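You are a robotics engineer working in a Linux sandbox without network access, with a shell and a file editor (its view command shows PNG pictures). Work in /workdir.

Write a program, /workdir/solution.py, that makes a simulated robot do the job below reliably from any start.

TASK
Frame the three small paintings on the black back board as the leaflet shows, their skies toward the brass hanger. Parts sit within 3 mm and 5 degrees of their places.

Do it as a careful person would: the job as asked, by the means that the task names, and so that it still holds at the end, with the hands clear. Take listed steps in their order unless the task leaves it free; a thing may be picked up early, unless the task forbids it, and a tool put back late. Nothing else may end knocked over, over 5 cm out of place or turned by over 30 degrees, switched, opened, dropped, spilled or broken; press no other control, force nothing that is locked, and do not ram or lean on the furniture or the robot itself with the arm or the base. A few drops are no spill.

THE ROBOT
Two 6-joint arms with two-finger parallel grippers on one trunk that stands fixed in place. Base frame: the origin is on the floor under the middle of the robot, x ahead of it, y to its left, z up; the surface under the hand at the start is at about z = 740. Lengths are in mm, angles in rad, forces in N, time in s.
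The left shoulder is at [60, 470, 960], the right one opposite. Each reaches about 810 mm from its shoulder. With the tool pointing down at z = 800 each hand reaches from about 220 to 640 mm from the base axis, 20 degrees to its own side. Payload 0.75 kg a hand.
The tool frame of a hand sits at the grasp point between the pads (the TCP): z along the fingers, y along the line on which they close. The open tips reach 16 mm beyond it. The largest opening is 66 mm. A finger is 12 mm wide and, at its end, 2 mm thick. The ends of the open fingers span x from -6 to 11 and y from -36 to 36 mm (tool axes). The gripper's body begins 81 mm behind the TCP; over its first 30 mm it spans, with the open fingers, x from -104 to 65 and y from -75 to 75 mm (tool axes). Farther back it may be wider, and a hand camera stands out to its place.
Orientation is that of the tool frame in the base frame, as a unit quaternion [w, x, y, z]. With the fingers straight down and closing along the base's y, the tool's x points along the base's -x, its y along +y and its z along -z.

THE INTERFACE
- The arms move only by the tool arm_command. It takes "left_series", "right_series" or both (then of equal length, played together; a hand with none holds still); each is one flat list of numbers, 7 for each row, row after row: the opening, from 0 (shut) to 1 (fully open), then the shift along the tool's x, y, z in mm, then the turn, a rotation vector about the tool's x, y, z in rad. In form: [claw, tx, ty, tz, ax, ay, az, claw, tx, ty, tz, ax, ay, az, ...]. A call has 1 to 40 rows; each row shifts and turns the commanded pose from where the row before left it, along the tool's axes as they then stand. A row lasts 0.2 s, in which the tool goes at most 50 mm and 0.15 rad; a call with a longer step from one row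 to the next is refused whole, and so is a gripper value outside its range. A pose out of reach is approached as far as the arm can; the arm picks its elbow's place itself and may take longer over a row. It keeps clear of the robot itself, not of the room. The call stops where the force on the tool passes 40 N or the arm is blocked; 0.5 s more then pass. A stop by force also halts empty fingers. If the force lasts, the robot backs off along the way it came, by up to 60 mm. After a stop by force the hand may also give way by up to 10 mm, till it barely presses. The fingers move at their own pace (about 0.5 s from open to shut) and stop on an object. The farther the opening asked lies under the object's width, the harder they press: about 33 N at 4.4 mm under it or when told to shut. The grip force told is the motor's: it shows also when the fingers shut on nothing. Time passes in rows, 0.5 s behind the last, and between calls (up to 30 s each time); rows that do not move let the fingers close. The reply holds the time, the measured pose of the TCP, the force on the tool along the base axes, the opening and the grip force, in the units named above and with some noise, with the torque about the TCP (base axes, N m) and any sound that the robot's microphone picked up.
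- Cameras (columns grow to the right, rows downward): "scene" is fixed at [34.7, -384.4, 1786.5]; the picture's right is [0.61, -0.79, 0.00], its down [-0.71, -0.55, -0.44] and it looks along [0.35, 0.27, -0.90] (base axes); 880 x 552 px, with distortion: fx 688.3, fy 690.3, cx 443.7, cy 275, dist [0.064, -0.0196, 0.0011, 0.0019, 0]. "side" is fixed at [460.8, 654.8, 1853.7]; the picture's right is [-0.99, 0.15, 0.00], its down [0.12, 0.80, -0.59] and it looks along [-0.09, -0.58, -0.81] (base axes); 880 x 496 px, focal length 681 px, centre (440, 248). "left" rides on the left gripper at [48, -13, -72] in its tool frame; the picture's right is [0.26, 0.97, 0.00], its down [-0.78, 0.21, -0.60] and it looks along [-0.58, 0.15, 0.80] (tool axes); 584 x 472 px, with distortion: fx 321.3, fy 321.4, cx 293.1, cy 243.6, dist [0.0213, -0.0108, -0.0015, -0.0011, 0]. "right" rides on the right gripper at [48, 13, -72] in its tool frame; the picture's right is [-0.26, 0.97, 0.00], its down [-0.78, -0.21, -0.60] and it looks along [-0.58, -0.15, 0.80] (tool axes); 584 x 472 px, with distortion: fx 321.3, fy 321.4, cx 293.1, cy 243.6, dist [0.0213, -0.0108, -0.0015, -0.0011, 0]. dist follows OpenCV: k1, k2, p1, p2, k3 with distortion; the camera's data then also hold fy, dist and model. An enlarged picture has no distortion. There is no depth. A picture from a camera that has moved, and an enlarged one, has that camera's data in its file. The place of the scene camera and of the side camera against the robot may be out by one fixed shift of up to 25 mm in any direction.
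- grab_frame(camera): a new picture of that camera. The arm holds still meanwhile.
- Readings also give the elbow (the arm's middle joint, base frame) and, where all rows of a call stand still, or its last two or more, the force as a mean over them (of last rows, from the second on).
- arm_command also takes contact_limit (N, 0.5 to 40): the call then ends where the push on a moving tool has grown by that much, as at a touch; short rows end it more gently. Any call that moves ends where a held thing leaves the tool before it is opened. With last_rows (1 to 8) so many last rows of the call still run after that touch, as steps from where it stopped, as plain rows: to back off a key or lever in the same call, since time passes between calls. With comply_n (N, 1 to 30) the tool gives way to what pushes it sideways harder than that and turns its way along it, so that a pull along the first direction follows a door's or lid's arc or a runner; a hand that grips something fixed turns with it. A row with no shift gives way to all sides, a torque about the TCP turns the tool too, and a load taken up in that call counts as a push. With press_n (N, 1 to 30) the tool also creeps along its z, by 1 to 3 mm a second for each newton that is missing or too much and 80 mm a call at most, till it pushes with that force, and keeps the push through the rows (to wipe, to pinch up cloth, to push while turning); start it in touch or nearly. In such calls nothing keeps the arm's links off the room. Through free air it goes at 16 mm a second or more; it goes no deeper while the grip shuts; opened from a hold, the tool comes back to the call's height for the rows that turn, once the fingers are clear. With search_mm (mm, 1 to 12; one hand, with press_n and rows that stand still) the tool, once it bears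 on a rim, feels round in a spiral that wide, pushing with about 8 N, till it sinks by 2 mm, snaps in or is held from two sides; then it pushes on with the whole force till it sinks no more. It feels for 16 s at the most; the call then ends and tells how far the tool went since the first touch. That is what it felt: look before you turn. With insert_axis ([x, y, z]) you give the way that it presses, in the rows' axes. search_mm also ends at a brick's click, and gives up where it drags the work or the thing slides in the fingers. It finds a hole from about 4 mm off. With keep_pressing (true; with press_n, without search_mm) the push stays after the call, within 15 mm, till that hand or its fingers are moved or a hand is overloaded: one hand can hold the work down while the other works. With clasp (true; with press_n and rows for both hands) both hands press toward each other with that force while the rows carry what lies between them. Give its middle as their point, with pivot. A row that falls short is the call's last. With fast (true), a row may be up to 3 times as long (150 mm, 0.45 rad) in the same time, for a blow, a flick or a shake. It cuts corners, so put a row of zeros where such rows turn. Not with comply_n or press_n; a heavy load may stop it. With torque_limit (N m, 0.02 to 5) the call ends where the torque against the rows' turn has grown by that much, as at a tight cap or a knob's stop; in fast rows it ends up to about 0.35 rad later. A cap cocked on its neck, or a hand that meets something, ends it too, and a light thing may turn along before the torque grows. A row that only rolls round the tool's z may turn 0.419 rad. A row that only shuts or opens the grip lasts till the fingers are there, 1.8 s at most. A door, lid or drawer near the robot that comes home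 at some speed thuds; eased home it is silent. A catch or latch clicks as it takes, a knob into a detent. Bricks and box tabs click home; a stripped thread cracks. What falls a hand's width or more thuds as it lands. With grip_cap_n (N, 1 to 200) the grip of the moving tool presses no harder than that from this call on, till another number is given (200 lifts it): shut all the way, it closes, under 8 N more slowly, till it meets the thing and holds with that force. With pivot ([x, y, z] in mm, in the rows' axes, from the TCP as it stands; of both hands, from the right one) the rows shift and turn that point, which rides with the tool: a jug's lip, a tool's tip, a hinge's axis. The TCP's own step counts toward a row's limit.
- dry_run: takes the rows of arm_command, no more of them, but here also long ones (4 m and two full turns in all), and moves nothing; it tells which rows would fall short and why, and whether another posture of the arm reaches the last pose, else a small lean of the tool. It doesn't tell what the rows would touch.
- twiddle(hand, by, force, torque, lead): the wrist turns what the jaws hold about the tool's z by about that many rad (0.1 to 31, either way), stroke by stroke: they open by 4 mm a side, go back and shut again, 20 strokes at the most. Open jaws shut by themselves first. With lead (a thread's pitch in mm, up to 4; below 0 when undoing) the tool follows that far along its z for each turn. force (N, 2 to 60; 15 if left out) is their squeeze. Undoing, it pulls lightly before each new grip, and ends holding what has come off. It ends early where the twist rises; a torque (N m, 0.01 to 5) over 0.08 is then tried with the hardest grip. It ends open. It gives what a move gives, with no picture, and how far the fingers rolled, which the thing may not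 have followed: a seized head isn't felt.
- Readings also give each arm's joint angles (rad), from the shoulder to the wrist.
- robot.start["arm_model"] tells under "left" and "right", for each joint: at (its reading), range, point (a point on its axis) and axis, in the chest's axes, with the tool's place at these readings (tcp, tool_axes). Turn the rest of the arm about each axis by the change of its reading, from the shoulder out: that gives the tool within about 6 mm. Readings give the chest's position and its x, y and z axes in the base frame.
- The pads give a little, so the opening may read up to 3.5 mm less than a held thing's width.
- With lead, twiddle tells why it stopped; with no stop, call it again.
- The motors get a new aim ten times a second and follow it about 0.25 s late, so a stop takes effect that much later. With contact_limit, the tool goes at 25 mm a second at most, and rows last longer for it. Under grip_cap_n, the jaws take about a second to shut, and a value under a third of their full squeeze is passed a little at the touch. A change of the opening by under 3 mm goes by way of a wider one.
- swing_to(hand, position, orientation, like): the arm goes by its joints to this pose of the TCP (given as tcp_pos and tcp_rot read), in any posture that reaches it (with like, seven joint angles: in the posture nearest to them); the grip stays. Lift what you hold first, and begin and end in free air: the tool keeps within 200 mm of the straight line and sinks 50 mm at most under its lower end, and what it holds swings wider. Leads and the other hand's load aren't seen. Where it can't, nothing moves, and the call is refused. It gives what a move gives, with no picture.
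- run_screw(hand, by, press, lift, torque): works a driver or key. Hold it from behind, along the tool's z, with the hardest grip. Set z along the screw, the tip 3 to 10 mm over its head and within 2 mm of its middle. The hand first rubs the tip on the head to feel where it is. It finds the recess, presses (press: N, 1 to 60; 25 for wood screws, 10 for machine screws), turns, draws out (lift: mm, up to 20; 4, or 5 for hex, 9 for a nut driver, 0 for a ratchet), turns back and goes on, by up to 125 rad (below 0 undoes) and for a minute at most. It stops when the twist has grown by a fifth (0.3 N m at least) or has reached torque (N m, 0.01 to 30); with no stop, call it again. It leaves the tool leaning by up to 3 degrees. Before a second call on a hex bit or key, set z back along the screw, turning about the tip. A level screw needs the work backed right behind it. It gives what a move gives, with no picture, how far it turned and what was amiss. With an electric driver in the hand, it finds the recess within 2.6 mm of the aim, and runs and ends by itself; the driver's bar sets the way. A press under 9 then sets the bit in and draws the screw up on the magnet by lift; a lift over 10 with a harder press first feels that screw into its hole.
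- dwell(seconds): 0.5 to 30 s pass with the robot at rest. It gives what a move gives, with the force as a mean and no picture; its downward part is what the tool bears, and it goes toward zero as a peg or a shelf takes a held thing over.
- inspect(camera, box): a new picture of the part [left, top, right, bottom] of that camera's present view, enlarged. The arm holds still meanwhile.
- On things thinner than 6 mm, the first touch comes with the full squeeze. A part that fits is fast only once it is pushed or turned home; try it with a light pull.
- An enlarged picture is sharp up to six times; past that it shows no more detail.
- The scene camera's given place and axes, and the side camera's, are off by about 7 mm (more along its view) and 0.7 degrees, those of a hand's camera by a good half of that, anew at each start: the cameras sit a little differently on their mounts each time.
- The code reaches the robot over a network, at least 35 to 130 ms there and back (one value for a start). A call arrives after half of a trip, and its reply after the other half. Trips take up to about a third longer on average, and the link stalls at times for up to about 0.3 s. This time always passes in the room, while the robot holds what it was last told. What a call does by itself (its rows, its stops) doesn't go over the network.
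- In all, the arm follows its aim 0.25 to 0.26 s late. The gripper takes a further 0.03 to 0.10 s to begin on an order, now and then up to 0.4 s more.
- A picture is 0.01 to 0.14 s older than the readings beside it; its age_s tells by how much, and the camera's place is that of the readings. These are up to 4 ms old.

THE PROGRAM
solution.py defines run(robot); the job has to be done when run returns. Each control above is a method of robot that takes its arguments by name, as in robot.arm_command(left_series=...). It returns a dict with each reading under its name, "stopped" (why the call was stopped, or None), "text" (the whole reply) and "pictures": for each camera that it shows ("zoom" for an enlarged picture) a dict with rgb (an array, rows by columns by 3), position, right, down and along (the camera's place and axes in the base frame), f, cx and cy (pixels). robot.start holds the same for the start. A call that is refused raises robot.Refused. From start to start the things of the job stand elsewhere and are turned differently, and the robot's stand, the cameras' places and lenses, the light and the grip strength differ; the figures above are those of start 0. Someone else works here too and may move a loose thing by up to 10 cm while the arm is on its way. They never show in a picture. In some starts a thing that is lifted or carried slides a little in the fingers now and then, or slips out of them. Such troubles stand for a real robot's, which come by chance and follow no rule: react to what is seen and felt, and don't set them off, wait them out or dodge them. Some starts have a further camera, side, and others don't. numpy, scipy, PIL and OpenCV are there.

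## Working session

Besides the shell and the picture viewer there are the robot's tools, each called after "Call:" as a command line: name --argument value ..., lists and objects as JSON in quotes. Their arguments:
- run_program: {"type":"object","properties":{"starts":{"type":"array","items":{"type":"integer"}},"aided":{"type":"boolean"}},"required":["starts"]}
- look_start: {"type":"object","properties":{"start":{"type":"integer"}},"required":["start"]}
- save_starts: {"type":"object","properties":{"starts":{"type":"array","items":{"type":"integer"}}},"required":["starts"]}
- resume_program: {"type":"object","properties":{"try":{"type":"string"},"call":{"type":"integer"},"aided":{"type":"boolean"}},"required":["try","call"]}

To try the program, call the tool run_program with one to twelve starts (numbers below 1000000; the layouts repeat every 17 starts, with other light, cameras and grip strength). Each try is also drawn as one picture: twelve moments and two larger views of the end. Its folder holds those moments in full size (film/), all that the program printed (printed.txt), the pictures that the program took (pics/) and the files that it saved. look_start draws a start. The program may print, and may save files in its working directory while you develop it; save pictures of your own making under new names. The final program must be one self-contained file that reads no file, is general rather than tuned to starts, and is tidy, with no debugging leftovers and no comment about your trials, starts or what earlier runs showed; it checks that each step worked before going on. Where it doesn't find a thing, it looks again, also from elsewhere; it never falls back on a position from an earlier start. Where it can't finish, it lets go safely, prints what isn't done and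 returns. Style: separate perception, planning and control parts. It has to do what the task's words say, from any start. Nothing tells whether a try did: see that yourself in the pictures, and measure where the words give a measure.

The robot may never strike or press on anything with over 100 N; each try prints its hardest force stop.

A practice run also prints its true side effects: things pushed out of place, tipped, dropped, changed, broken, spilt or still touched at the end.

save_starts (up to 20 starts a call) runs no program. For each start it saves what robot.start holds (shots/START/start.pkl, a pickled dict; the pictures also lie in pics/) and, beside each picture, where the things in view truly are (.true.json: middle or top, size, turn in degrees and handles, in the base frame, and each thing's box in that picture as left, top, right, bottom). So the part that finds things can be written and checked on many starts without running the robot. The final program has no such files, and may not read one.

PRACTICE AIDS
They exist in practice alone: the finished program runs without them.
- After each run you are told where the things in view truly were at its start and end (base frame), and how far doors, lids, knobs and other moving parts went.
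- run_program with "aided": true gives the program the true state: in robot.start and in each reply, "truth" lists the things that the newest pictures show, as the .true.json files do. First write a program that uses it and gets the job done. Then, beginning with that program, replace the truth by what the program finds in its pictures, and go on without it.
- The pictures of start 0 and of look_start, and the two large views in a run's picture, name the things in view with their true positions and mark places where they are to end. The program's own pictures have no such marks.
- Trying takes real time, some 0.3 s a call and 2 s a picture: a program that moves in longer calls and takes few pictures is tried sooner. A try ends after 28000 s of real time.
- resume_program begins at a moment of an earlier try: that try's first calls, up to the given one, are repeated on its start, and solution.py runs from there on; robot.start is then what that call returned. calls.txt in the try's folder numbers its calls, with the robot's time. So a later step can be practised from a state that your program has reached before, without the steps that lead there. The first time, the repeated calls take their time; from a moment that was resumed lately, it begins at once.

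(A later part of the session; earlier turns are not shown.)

```bash
cd /workdir && cat src/60_control.py src/70_job.py dev/debug.py dev/build.py
```

```text
# ======================================================================================================
# Control
# ======================================================================================================

FULL_OPENING = 66.0
SAG = np.array([0.0, 0.011, -0.006, 0.0, 0.004, 0.0])
PLAY = np.array([0.004, 0.015, 0.007, 0.005, 0.005, 0.005])
STIFFNESS = np.array([185e3, 185e3, 185e3, 30e3, 30e3, 10e3])
LEVER = np.array([500.0, 500, 300, 200, 200, 100])


class Trouble(Exception):
    """A step did not go as planned; the things have to be looked at again."""


def eased(count):
    return (1 - np.cos(np.pi * np.arange(1, count + 1) / count)) / 2


def path_between(side, start, end):
    """Tool poses from start to end, with the wrist on a straight line and the hand turning about the vertical."""
    turn = wrap(yaw_of(end @ pose(rotation=FINGERS_DOWN)) - yaw_of(start @ pose(rotation=FINGERS_DOWN)))
    wrists = [wrist_of(side, tool) + SHOULDER[side] for tool in (start, end)]
    paths = []
    for angle in (turn, turn - np.copysign(2 * np.pi, turn)):
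        rest = Rotation.from_matrix((rot("z", angle) @ start[:3, :3]).T @ end[:3, :3]).as_rotvec()
        count = int(np.ceil(max(np.linalg.norm(wrists[1] - wrists[0]) / 22, np.hypot(angle, np.linalg.norm(rest)) / 0.07,
                                1.5)))
        shares = eased(count)
        turns = rot("z", shares * angle) @ start[:3, :3] @ Rotation.from_rotvec(shares[:, None] * rest).as_matrix()
        paths.append(pose(wrists[0] + shares[:, None] * (wrists[1] - wrists[0]) + HAND * turns[:, :, 2], turns))
    return min(paths, key=lambda path: np.abs(np.diff(joints_for(side, np.r_[start[None], path])[:, 5])).max())


class Arm:
    """Moves one arm to true poses. Each joint trails its aim by a play that friction causes; the aim leads by it."""

    def __init__(self, robot, world, side):
        self.robot, self.world, self.side = robot, world, side
        self.claw = 1.0
        self.take_in(robot.start)
        self.aim = self.joints - SAG

    @property
    def tool(self):
        return self.world.tool(self.side)

    @property
    def joints(self):
        return self.world.read_joints[self.side]

    @property
    def opening(self):
        return self.world.opening[self.side]

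    def take_in(self, reading):
        self.world.note_reading(self.side, joints_in(reading, self.side), reading[self.side + "_gripper_width"])

    def send(self, aims):
        """Command a series of joint aims. A stop raises Trouble."""
        rows, last = [], self.aim
        for aim in aims:
            count = int(np.ceil(max(np.abs(difference(forward(self.side, last), forward(self.side, aim)))
                                    / np.repeat((27.0, 0.08), 3)) + 1e-9))
            tools = [forward(self.side, joints) for joints in np.linspace(last, aim, count + 1)]
            rows += [[self.claw, *difference(a, b).tolist()] for a, b in zip(tools, tools[1:])]
            last = aim
        self.aim = last
        for first in range(0, len(rows), 40):
            reply = self.robot.arm_command(**{self.side + "_series": sum(rows[first:first + 40], [])})
            self.take_in(reply)
            if reply["stopped"]:
                self.aim = self.joints - SAG
                raise Trouble(f"the {self.side} arm was stopped: {reply['stopped']}")

    def follow(self, tools, free=True):
        """Go through true tool poses. A long move in free air also shows where the aim stands."""
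        start = last = self.joints
        lead, aims = np.clip(self.aim + SAG - start, -PLAY, PLAY), []
        for goal in self.world.joints_to_read(self.side, np.asarray(tools)):
            moving = np.abs(goal - last) * LEVER > 0.3
            lead, last = np.where(moving, np.copysign(PLAY, goal - last), lead), np.where(moving, goal, last)
            aims.append(last - SAG + lead)
        self.send(aims)
        if free:
            self.aim = self.aim + np.where(np.abs(last - start) > 0.05, 0.7, 0.0) * (self.joints - last)

    def travel(self, tool):
        self.follow(path_between(self.side, self.tool, tool))

    def nudge(self, shift, turn):
        """Move the aim by a small shift and turn, given along the base's axes."""
        goal = pose(self.tool[:3, 3] + shift, Rotation.from_rotvec(turn).as_matrix() @ self.tool[:3, :3])
        step = self.world.joints_to_read(self.side, goal) - self.joints
        self.send([self.aim + step / 2, self.aim + step])

    def creep(self, goal, held=np.eye(4), tolerance=1.0, reach=40.0, steps=30):
        """Bring a frame that rides with the tool down to a goal in small steps, mending its sideways miss on the way.

        Turns are weighed by how far they move a point at the reach. Returns False if something stops the descent.
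        """
        lag = 0.0
        for _ in range(steps):
            at = self.tool @ held
            shift, turn = goal[:3, 3] - at[:3, 3], goal[:3, :3] @ difference(at, goal)[3:]
            turn *= reach * np.abs(turn) > tolerance * np.array([2.0, 2.0, 1.0])
            sideways = np.hypot(*shift[:2])
            if shift[2] > 3:
                self.follow([raised(goal, 6) @ inverse(held)], free=False)
                self.follow([raised(goal, 2) @ inverse(held)], free=False)
                continue
            if sideways < tolerance and not turn.any() and shift[2] > -1:
                return True
            if lag > 8:
                return False
            drop = np.clip(-shift[2], 0, 2.5)
            self.nudge(np.r_[shift[:2] * min(0.7, 1.5 / sideways), -drop], np.clip(0.8 * turn, -0.02, 0.02))
            lag = max(lag + drop + (self.tool @ held)[2, 3] - at[2, 3], 0)
        return shift[2] > -1

    def push(self, force):
        """Lead the joints so far that the tool bears down with about this force."""
        down = self.tool[:3, :3].T @ (0, 0, -force)
        extra = tool_jacobian(self.side, self.joints)[:3].T @ down / STIFFNESS
        lead = np.clip(self.aim + SAG - self.joints, -PLAY, PLAY)
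        self.send([self.joints - SAG + np.where(np.abs(extra) > 0.3 * PLAY, np.copysign(PLAY, extra), lead) + extra])

    def relax(self):
        """Take back any push: aim where the arm is."""
        self.send([self.joints - SAG])

    def grip(self, opening):
        self.claw = float(np.clip(opening / FULL_OPENING, 0, 1))
        self.send([self.aim] * 2)

    def swing(self, joints):
        """Go by the joints to a posture in free air."""
        count = int(np.ceil(np.abs(joints - self.joints).max() / 0.06)) + 1
        self.send(self.aim + eased(count)[:, None] * (joints - SAG - self.aim))

# ======================================================================================================
# The job
# ======================================================================================================

PARKED = np.array([-1.05, -0.43, 1.99, 0.0, 1.58, 0.0])
CARRY_HEIGHT = 55.0
IN_HAND = spread((0.6, 1.0, 0.6), (1.0, 0.4, 1.0))


def gaze(side, point, distance, lean=0.0, turn=0.0):
    """A tool pose from which the hand's camera sees a point of the table, looking away from the shoulder."""
    away = np.arctan2(*(np.asarray(point)[:2] - SHOULDER[side][:2])[::-1])
    axes = rot("z", away + turn) @ FINGERS_DOWN @ rot("y", lean)
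    sight = CAMERA_MOUNT[side][:3, 3] + distance * rot("y", -deg(20))[:, 2]
    return within_reach(side, pose((point[0], point[1], TABLE) - axes @ sight, axes), 570)


class Job:
    def __init__(self, robot):
        self.world = World()
        self.arms = {side: Arm(robot, self.world, side) for side in SIDES}
        self.eyes = Eyes(robot, self.world)
        self.planner = None

    # ----- getting ready -----

    def park(self, side):
        arm = self.arms[side]
        if np.abs(arm.joints - PARKED).max() > 0.1:
            if arm.tool[2, 3] < TABLE + 200:
                arm.travel(within_reach(side, raised(arm.tool, 50), REACH))
                arm.travel(gaze(side, arm.tool[:3, 3], 340))
            arm.swing(PARKED)

    def survey(self):
        """With the arms out of the way, find every thing in the fixed cameras."""
        world, eyes = self.world, self.eyes
        for side in SIDES:
            self.park(side)
        picture = eyes.take("scene")
        for thing in world.things:
            if thing.loose:
                at = world.expect(picture, thing)[0]
                thing.known = eyes.track(eyes.close_up(picture, thing.kind, at, 25), thing)
        for thing in world.things:
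            if not thing.known:
                eyes.find(picture, thing)
        if self.planner is None:
            known = [(thing.kind, world.pose_of(thing)) for thing in world.things if thing.known]
            self.planner = Planner(world, TableMap(picture, world.camera(picture), known))
        return picture

    def calibrate(self, side):
        """Learn an arm's joint errors from a few looks at the board and its surroundings."""
        world, eyes, arm = self.world, self.eyes, self.arms[side]
        middle = world.pose_of(world.board)[:3, 3]
        for look, view in enumerate(((330, -0.2, 0), (270, -0.1, 0.5), (270, -0.3, -0.5))):
            arm.travel(gaze(side, middle, *view))
            picture = eyes.take(side)
            eyes.calibrate(picture)
            near = (middle[0] - 140, middle[0] + 140, middle[1] - 140, middle[1] + 140)
            if not (look and eyes.track(picture, world.board) or eyes.find(picture, world.board, near)):
                raise Trouble("the board is not where it was seen")
            self.track_others(picture, world.board)

    def track_others(self, picture, but):
        for thing in self.world.things:
            if thing.loose and thing is not but and self.eyes.in_view(picture, thing) > 0.8:
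                self.eyes.track(picture, thing, [spread(0.7, 0.5)])

    # ----- taking and laying down -----

    def look_at(self, side, thing):
        """Refine a thing's pose from the hand; raise Trouble if it is gone or has moved by much."""
        before, picture = self.world.pose_of(thing), self.eyes.take(side)
        if not self.eyes.track(picture, thing):
            raise Trouble(f"the {thing.kind.name} is not where it was seen")
        step = difference(before, self.world.pose_of(thing))
        if np.linalg.norm(step[:3]) > 20 or np.linalg.norm(step[3:]) > deg(10):
            raise Trouble(f"the {thing.kind.name} has moved")
        return picture

    def reach_for(self, move):
        """Bring the open fingers down around a thing, looking at it on the way."""
        world, arm, thing = self.world, self.arms[move.side], move.thing
        arm.claw = 1.0
        above = within_reach(move.side, raised(world.pose_of(thing) @ move.grasp, 120))
        if arm.tool[2, 3] < above[2, 3] - 30:
            arm.travel(within_reach(move.side, raised(arm.tool, above[2, 3] - arm.tool[2, 3])))
        arm.travel(above)
        self.track_others(self.look_at(move.side, thing), thing)
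        arm.travel(raised(world.pose_of(thing) @ move.grasp, 40))
        self.look_at(move.side, thing)
        arm.claw = GRASPS[thing.kind].opening / FULL_OPENING
        grasp = world.pose_of(thing) @ move.grasp
        arm.travel(raised(grasp, 24))
        arm.creep(raised(grasp, 16), tolerance=2.0, steps=8)
        arm.creep(grasp, tolerance=1.5, steps=12)

    def take(self, move):
        world, arm, thing = self.world, self.arms[move.side], move.thing
        self.reach_for(move)
        arm.grip(0)
        if not -4 < arm.opening - GRASPS[thing.kind].width < 2:
            raise Trouble(f"the fingers did not close on the {thing.kind.name}")
        held = inverse(arm.tool) @ world.pose_of(thing)
        across = np.sign(held[1, 1]) * np.array([0.0, 1, 0])
        square = Rotation.from_rotvec(np.cross(held[:3, 1], across)).as_matrix()
        world.hold(thing, move.side, pose(held[:3, 3] * (1, 0, 1), square @ held[:3, :3]), IN_HAND)
        self.check_grip(thing, self.eyes.take(move.side))

    def check_grip(self, thing, picture):
        if not self.eyes.track(picture, thing, (spread(0.3, 0.3), spread((5, 1, 3), (1, 5, 1)))):
            raise Trouble(f"the {thing.kind.name} is not in the hand as it was")

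    def tool_for(self, thing, at):
        return at @ inverse(self.world.in_hand(thing))

    def carry(self, thing, at):
        arm = self.arms[thing.holder]
        now = self.world.pose_of(thing)
        arm.travel(self.tool_for(thing, flattened(now, TABLE + CARRY_HEIGHT)))
        arm.travel(self.tool_for(thing, flattened(at, TABLE + CARRY_HEIGHT)))

    def let_go(self, thing, opening):
        arm = self.arms[thing.holder]
        arm.relax()
        at = self.world.pose_of(thing)
        arm.grip(opening)
        self.world.lay(thing, at, spread(1.5, 1.5))
        arm.travel(raised(arm.tool, 35))

    def lay_down(self, move):
        world, arm, thing = self.world, self.arms[move.side], move.thing
        self.take(move)
        self.carry(thing, move.spot)
        self.check_grip(thing, self.eyes.take(move.side))
        arm.travel(self.tool_for(thing, raised(move.spot, 9)))
        arm.creep(raised(move.spot, -1), world.in_hand(thing), 4.0, 150)
        self.let_go(thing, GRASPS[thing.kind].opening)
        world.lay(thing, flattened(world.pose_of(thing), TABLE), LIES_FLAT)

    def fit_in(self, move):
        world, arm, part = self.world, self.arms[move.side], move.thing
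        self.take(move)
        rim = (BLOCK_TOP if part.kind in PAINTINGS else PIN_TOP) - SLAB
        reach = 45 if part.kind is not LONG else 85

        def place_at(height):
            return world.pose_of(world.board) @ move.place @ pose((0, 0, height))

        def look():
            self.check_grip(part, self.look_at(move.side, world.board))

        self.carry(part, place_at(0))
        for height in (80, 35, rim + 12):
            arm.travel(within_reach(move.side, self.tool_for(part, place_at(height)), REACH))
            look()
        arm.creep(place_at(rim + 5), world.in_hand(part), 0.8, reach, 12)
        look()
        arm.creep(place_at(rim + 3), world.in_hand(part), 0.7, reach, 12)
        trace("down", 0, difference(place_at(0), world.pose_of(part)))
        arm.creep(place_at(0), world.in_hand(part), 1.5, reach)
        trace("down", 1, difference(place_at(0), world.pose_of(part)))
        arm.push(4)
        trace("push", 0, difference(place_at(0), world.pose_of(part)))
        look()
        trace("push", 1, difference(place_at(0), world.pose_of(part)))
        self.let_go(part, GRASPS[part.kind].width + 6)
        part.place = move.place
        world.loosen(world.board, LIES_FLAT)

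    def drag_board(self, move):
        world, arm, board = self.world, self.arms[move.side], self.world.board
        self.reach_for(move)
        arm.push(1.5)
        arm.grip(0)
        start, held = world.pose_of(board), inverse(arm.tool) @ world.pose_of(board)
        count = int(np.linalg.norm(difference(start, move.spot) * (1, 1, 1, 0, 0, 150)) / 10) + 2
        arm.follow([blend(start, move.spot, share) @ inverse(held) for share in eased(count)], free=False)
        arm.relax()
        at = flattened(arm.tool @ held, TABLE)
        arm.grip(GRASPS[BOARD].opening)
        world.lay(board, at, 4 * LIES_FLAT * np.array([1, 1, 0.25, 0.25, 0.25, 1]))
        arm.travel(within_reach(move.side, raised(arm.tool, 100), REACH))
        self.look_at(move.side, board)

    def do(self, move):
        self.park(SIDES[1 - SIDES.index(move.side)])
        if move.thing is self.world.board:
            self.drag_board(move)
        elif move.place is None:
            self.lay_down(move)
        else:
            self.fit_in(move)

    def run(self):
        self.survey()
        for side in SIDES:
            self.calibrate(side)
            self.park(side)
        while self.planner.open_places():
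            self.do(self.planner.next_move())
        self.survey()


def run(robot):
    Job(robot).run()


# ---------------- development only ----------------
import pickle, time, traceback
np.set_printoptions(precision=2, suppress=True, linewidth=220)
_LOG = open("log.txt", "w"); _STATE = {"call": 0, "pic": 0, "truth": [], "t": 0}
def trace(*a):
    if a and a[0] in ("down", "push"): a = (a[0], a[1], a[2] * [1, 1, 1, 57.3, 57.3, 57.3])
    print(f"[{_STATE['call']}]", *a, file=_LOG, flush=True)
class _Robot:
    def __init__(s, r): s.r = r; s.start = r.start; s.Refused = r.Refused; _STATE["truth"] = r.start.get("truth", [])
    def __getattr__(s, n):
        def f(**k):
            _STATE["call"] += 1; rep = getattr(s.r, n)(**k)
            if rep.get("stopped"): trace("STOPPED", rep["stopped"], rep["text"][:300])
            elif n == "arm_command" and not rep["text"].startswith("t:"): trace("TEXT", rep["text"].split("\nt:")[0][:200])
            if "truth" in rep and rep.get("pictures"): _STATE["truth"] = rep["truth"]
            if rep.get("pictures"): _STATE["pic"] += 1
            return rep
        return f
def _truth(thing, at):
    best = None
    for tr in _STATE["truth"]:
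        n = tr["name"].replace(" frame", "")
        if n != thing.kind.name: continue
        T = flat_pose(*tr["centre"][:2], tr["foot_top_z"][0], deg(tr["yaw"]))
        T = T @ pose((0, -13, 0)) if thing.kind is BOARD else T @ flat_pose(0, 0, 0, deg(90)) if thing.kind in PAINTINGS else T
        d = difference(T, at) * [1, 1, 1, 57.3, 57.3, 57.3]
        if best is None or np.linalg.norm(d[:3]) < np.linalg.norm(best[:3]): best = d
    return "" if best is None else f"err {best.round(1)}"
_fit, _accept, _follow, _do, _cal = Eyes.fit, Eyes.accept, Arm.follow, Job.do, Eyes.calibrate
_SNAPS = {}
def _snap(eyes, picture):
    w = eyes.world; places = [p for step in STEPS for _, p in step]
    _SNAPS[_STATE["call"]] = dict(k=getattr(picture, "k", _STATE["pic"]), name=picture.name, gains=dict(eyes.gains), value=list(w.value.values()), cov=np.float32(w.covariance), joints=dict(w.read_joints), opening=dict(w.opening), truth=_STATE["truth"],
        things=[(t.known, t.holder, None if t.place is None else [p is t.place for p in places].index(True)) for t in w.things])
_prep = Eyes.prepare
def _dprep(s, picture):
    picture.k = _STATE["pic"]; picture = _prep(s, picture); _snap(s, picture); return picture
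Eyes.prepare = _dprep
def _dfit(s, picture, thing, at, cov):
    if not hasattr(picture, "fits"): picture.fits = []; picture.call = _STATE["call"]; _snap(s, picture)
    f = _fit(s, picture, thing, at, cov)
    picture.fits.append(f)
    trace(f"  fit {picture.name} {thing.kind.name[:5]}{'*' if thing.holder else ''} sup {f.support:.2f} wk {f.weakest:.2f} n {f.count:.0f} lk {f.likeness:.2f} v {f.in_view:.2f} d", difference(at, f.at) * [1, 1, 1, 57.3, 57.3, 57.3])
    im = picture.raw[:, :, ::-1].copy()
    for g in picture.fits:
        if g.samples is None: continue
        e = g.samples
        for p, a in zip(picture.distort(e.pixels + e.normal * (e.found * e.agrees)[:, None]), e.agrees):
            cv2.circle(im, tuple(int(v) for v in np.rint((p - 0.5) * 16)), 18, (0, 255, 0) if a else (0, 0, 255), -1, cv2.LINE_AA, 4)
    cv2.imwrite(f"fit_{picture.call:03d}.jpg", im)
    return f
def _daccept(s, picture, thing, fit):
    m = s.world.surprise(picture, thing, fit); _accept(s, picture, thing, fit)
    r = s.world.rows[thing]
    trace(f"     surprise {m:.0f} sd", np.sqrt(np.diag(s.world.covariance[r, r])) * [1, 1, 1, 57.3, 57.3, 57.3], _truth(thing, s.world.pose_of(thing)))
def _dfollow(s, tools, free=True):
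    q0 = s.joints; _follow(s, tools, free); T = np.asarray(tools)[-1]; g = s.world.joints_to_read(s.side, T)
    trace(f"  mv {s.side[0]} n{len(tools)} to", T[:3, 3].round(), "miss", (s.tool - T)[:3, 3].round(1), "dq", np.round(1000 * (g - q0)).astype(int), "e", np.round(1000 * (s.joints - g), 1))
_creep, _nudge = Arm.creep, Arm.nudge
def _dcreep(s, goal, held=np.eye(4), *a, **k):
    hist = []
    def note():
        e = difference(goal, s.tool @ held); v = goal[:3, :3] @ e[:3] if goal[2, 2] < 0.99 else e[:3]
        hist.append(f"{v[0]:.1f},{v[1]:.1f},{v[2]:.1f}/{1000 * e[5]:.0f}")
    def nudge(a, b): _nudge(s, a, b); note()
    note(); s.nudge = nudge
    try: ok = _creep(s, goal, held, *a, **k)
    finally: del s.nudge
    trace("  creep", ok, len(hist) - 1, "z", goal[2, 3].round(), " ".join(hist)); return ok
Arm.creep = _dcreep
def _ddo(s, mv):
    trace("MOVE", mv.thing.kind.name, mv.side, f"lean {np.degrees(np.arcsin(mv.grasp[2, 0])):.0f} off {mv.grasp[0, 3]:.0f} cost {mv.cost:.1f}", "place" if mv.spot is None else (mv.spot[:2, 3], np.degrees(yaw_of(mv.spot)).round()))
    _do(s, mv)
def _dcal(s, picture):
    ok = _cal(s, picture); trace("  mount", picture.name, ok, difference(CAMERA_MOUNT[picture.name], s.world.value[picture.name]) * [1, 1, 1, 57.3, 57.3, 57.3], "joints", np.round(1000 * s.world.value["joints", picture.name])); return ok
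Eyes.fit, Eyes.accept, Arm.follow, Job.do, Eyes.calibrate = _dfit, _daccept, _dfollow, _ddo, _dcal
_run = run
def run(robot):
    t0 = time.time()
    try: _run(_Robot(robot))
    except Exception:
        trace(traceback.format_exc()); print(traceback.format_exc()[-120:])
    pickle.dump(_SNAPS, open("snaps.pkl", "wb"))
    trace("real time", time.time() - t0, "cpu", time.process_time())
import glob,sys
s=''.join(open(f).read() for f in sorted(glob.glob('/workdir/src/*.py')))
for extra in sys.argv[1:]: s+=open('/workdir/dev/'+extra+'.py').read()
open('/workdir/solution.py','w').write(s); compile(s,'solution.py','exec'); print(len(s.splitlines()),'lines')
```

```bash
cd /workdir && cat dev/lib.py dev/lg.sh dev/p7.py dev/r1.py dev/mont.py; ls runs runs/020_start17 | head -120; ls shots | head -40
```

```text
import sys,glob,pickle,time; sys.path.insert(0,'/workdir/dev')
for _f in sorted(glob.glob('/workdir/src/*.py')): exec(compile(open(_f).read(),_f,'exec'))
from data import *
np.set_printoptions(precision=2,suppress=True,linewidth=200)
_s=open('/workdir/dev/geo.py').read(); exec(_s[_s.index('def draw('):_s.index('MOUNTS=')])
def truth_of(tr):
    n=tr['name']; k=BOARD if 'back' in n else LONG if 'long' in n else SHORT if 'short f' in n else {p.name:p for p in PAINTINGS}.get(n)
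    if k is None: return None,None
    T=flat_pose(*tr['centre'][:2],tr['foot_top_z'][0],deg(tr['yaw']))
    return k,(T@pose((0,-13,0)) if k is BOARD else T@flat_pose(0,0,0,deg(90)) if k in PAINTINGS else T)
KINDS=(BOARD,FOREST,LAKE,FIELD,LONG,SHORT)
exec(_s[_s.index('def sample_params('):])
import json
def load_pic(path,name=None):
    d=json.load(open(path[:-4]+'.json')); d=d.get('camera',d)
    d['rgb']=cv2.imread(path)[:,:,::-1]; return Picture(name or path.split('_')[-1][:-4],d)
def run_dir(n): return glob.glob(f'/workdir/runs/{n}_*')[0] if '_' not in str(n) else f'/workdir/runs/{n}'
_SN={}
def snaps(run):
    if run not in _SN: _SN[run]=pickle.load(open(run_dir(run)+'/snaps.pkl','rb'))
    return _SN[run]
def replay(run,call):
    d=run_dir(run); sn=snaps(run)[call]; w=World(); places=[p for step in STEPS for _,p in step]
    for k,v in zip(list(w.value),sn['value']): w.value[k]=v
    w.covariance=np.float64(sn['cov']); w.read_joints=dict(sn['joints']); w.opening=dict(sn['opening'])
    for t,(k,h,p) in zip(w.things,sn['things']): t.known,t.holder,t.place=k,h,None if p is None else places[p]
    e=Eyes.__new__(Eyes); e.world=w; e.gains=dict(sn['gains']); e.close_up=lambda p,*a:p
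    f=[x for x in sorted(glob.glob(d+'/pics/*.png'),key=lambda x:int(x.split('/')[-1].split('_')[0])) if '/000_' not in x][sn['k']-1]
    p=load_pic(f,sn['name']); p.balance(e.gains[p.name]); return e,w,p
#!/bin/bash
# lg.sh RUNNUMBER FROM [TO]
awk -F'[][]' -v a=$2 -v b=${3:-99999} '$2+0>=a && $2+0<=b' /workdir/runs/$1_*/log.txt | sed -e 's/  */ /g' -e 's/\[ /[/g' | cut -c1-${W:-200}
from lib import *
LAY=pickle.load(open('lay.pkl','rb'))
def setup(s):
    room,depth,TR=LAY[s]; m=TableMap.__new__(TableMap); m._room,m._depth=room,depth
    w=World()
    for n,T in TR: w.lay([t for t in w.things if t.kind.name==n and not t.known][0],T,LIES_FLAT)
    return w,Planner(w,m)
def desc(mv):
    g=mv.grasp; lean=np.degrees(np.arcsin(g[2,0]))
    return '%s%s%+.0f'%(mv.thing.kind.name[:2],mv.side[0].upper(),lean)+('' if mv.spot is None else '->(%.0f,%.0f,%.0f)'%(*mv.spot[:2,3],np.degrees(yaw_of(mv.spot))))
if __name__=='__main__':
  for s in map(int,sys.argv[1:]):
    w,p=setup(s); t0=time.time(); b=w.pose_of(w.board); line='%d (%.0f,%.0f,%.0f): '%(s,*b[:2,3],np.degrees(yaw_of(b)))
    for i in range(20):
        if not p.open_places(): break
        mv=p.next_move()
        if mv is None:
            far=[t for t in w.parts if t.loose and np.isinf(p.pick_costs(t).min())]
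            if not far: line+=' STUCK'; break
            t=far[0]; T=w.pose_of(t); d=T[:2,3]-SHOULDER['left'][:2]; r=np.linalg.norm(d); w.lay(t,pose((*(d/r*(575-r)),0))@T,LIES_FLAT); line+=' PULL'+t.kind.name[:2]; continue
        line+=' '+desc(mv)
        if mv.place is not None: mv.thing.place=mv.place
        else: w.lay(mv.thing,mv.spot,LIES_FLAT)
    print(line,'%.0fs'%(time.time()-t0),flush=True)
from lib import *
for s in range(17):
    d=json.load(open(f'shots/{s}/pics/000_scene.true.json'))['things']; st=pickle.load(open(f'shots/{s}/start.pkl','rb'))
    seen=set()
    for f in glob.glob(f'shots/{s}/pics/*.true.json'):
      for tr in json.load(open(f))['things']:
        k,T=truth_of(tr)
        if k is None or k is BOARD or tuple(tr['centre']) in seen: continue
        seen.add(tuple(tr['centre']))
        G=Grasps(1,[np.eye(4)],np.linspace(-1,1,5)*(22 if k in PAINTINGS else 44 if k is LONG else 30),4.5)
        def best(turns,G=G): return min(np.linalg.norm(wrist_of(side,T@pose(t[:3,3])@pose(rotation=rot('z',deg(a))@t[:3,:3]))) for side in SIDES for t in G.tools for a in turns)
        b=best([0])
        if b>580:
            side=min(SIDES,key=lambda sd:np.linalg.norm(T[:2,3]-SHOULDER[sd][:2])); v=T[:2,3]-SHOULDER[side][:2]
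            print(s,k.name,T[:2,3],'dist',np.hypot(*v).round(),'axis vs radial',np.degrees(wrap(2*(yaw_of(T)-np.arctan2(v[1],v[0])))/2).round(),'best',b.round(),'turn15',best([-15,15]).round(),'turn35',best([-35,35]).round())
import sys,cv2,numpy as np
out=sys.argv[1]; nc=int(sys.argv[2]); fs=sys.argv[3:]
ims=[cv2.imread(f) for f in fs]
h=max(i.shape[0] for i in ims); w=max(i.shape[1] for i in ims)
T=[]
for f,i in zip(fs,ims):
    t=np.zeros((h,w,3),np.uint8); t[:i.shape[0],:i.shape[1]]=i
    cv2.putText(t,f.split('/')[-1][:-4],(5,16),0,0.5,(0,0,255),1); T.append(t)
while len(T)%nc: T.append(np.zeros((h,w,3),np.uint8))
cv2.imwrite(out,np.vstack([np.hstack(T[k:k+nc]) for k in range(0,len(T),nc)]))
runs:
002_start13
003_start0
004_start0
005_start0
006_start0
007_start0
007_start12
007_start15
008_start17
009_start18
009_start19
009_start20
009_start21
009_start22
009_start23
009_start24
009_start25
009_start26
009_start27
009_start28
009_start29
010_start30
010_start31
010_start32
010_start33
011_start17
012_start17
013_start17
014_start17
015_start17
016_start18
017_start18
018_start18
019_start17
020_start17

runs/020_start17:
calls.txt
film
film.png
fit_005.jpg
fit_006.jpg
fit_007.jpg
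fit_008.jpg
fit_009.jpg
fit_010.jpg
fit_011.jpg
fit_012.jpg
fit_013.jpg
fit_014.jpg
fit_017.jpg
fit_019.jpg
fit_021.jpg
fit_027.jpg
fit_029.jpg
fit_031.jpg
fit_036.jpg
fit_038.jpg
fit_055.jpg
fit_063.jpg
fit_065.jpg
fit_077.jpg
fit_081.jpg
fit_083.jpg
fit_085.jpg
fit_093.jpg
fit_112.jpg
fit_119.jpg
fit_121.jpg
fit_133.jpg
fit_138.jpg
fit_140.jpg
fit_142.jpg
fit_146.jpg
fit_158.jpg
fit_166.jpg
fit_168.jpg
fit_185.jpg
fit_188.jpg
fit_204.jpg
fit_206.jpg
fit_219.jpg
fit_223.jpg
fit_225.jpg
fit_227.jpg
fit_234.jpg
fit_241.jpg
fit_247.jpg
fit_249.jpg
fit_261.jpg
fit_266.jpg
fit_268.jpg
fit_270.jpg
fit_283.jpg
fit_305.jpg
fit_312.jpg
fit_314.jpg
fit_325.jpg
fit_330.jpg
fit_332.jpg
fit_334.jpg
fit_348.jpg
fit_355.jpg
fit_361.jpg
fit_363.jpg
fit_375.jpg
fit_379.jpg
fit_381.jpg
fit_383.jpg
fit_386.jpg
fit_405.jpg
fit_411.jpg
fit_413.jpg
fit_425.jpg
fit_430.jpg
fit_432.jpg
log.txt
pics
printed.txt
0
1
10
11
12
13
14
15
16
2
3
4
5
6
7
8
9
```

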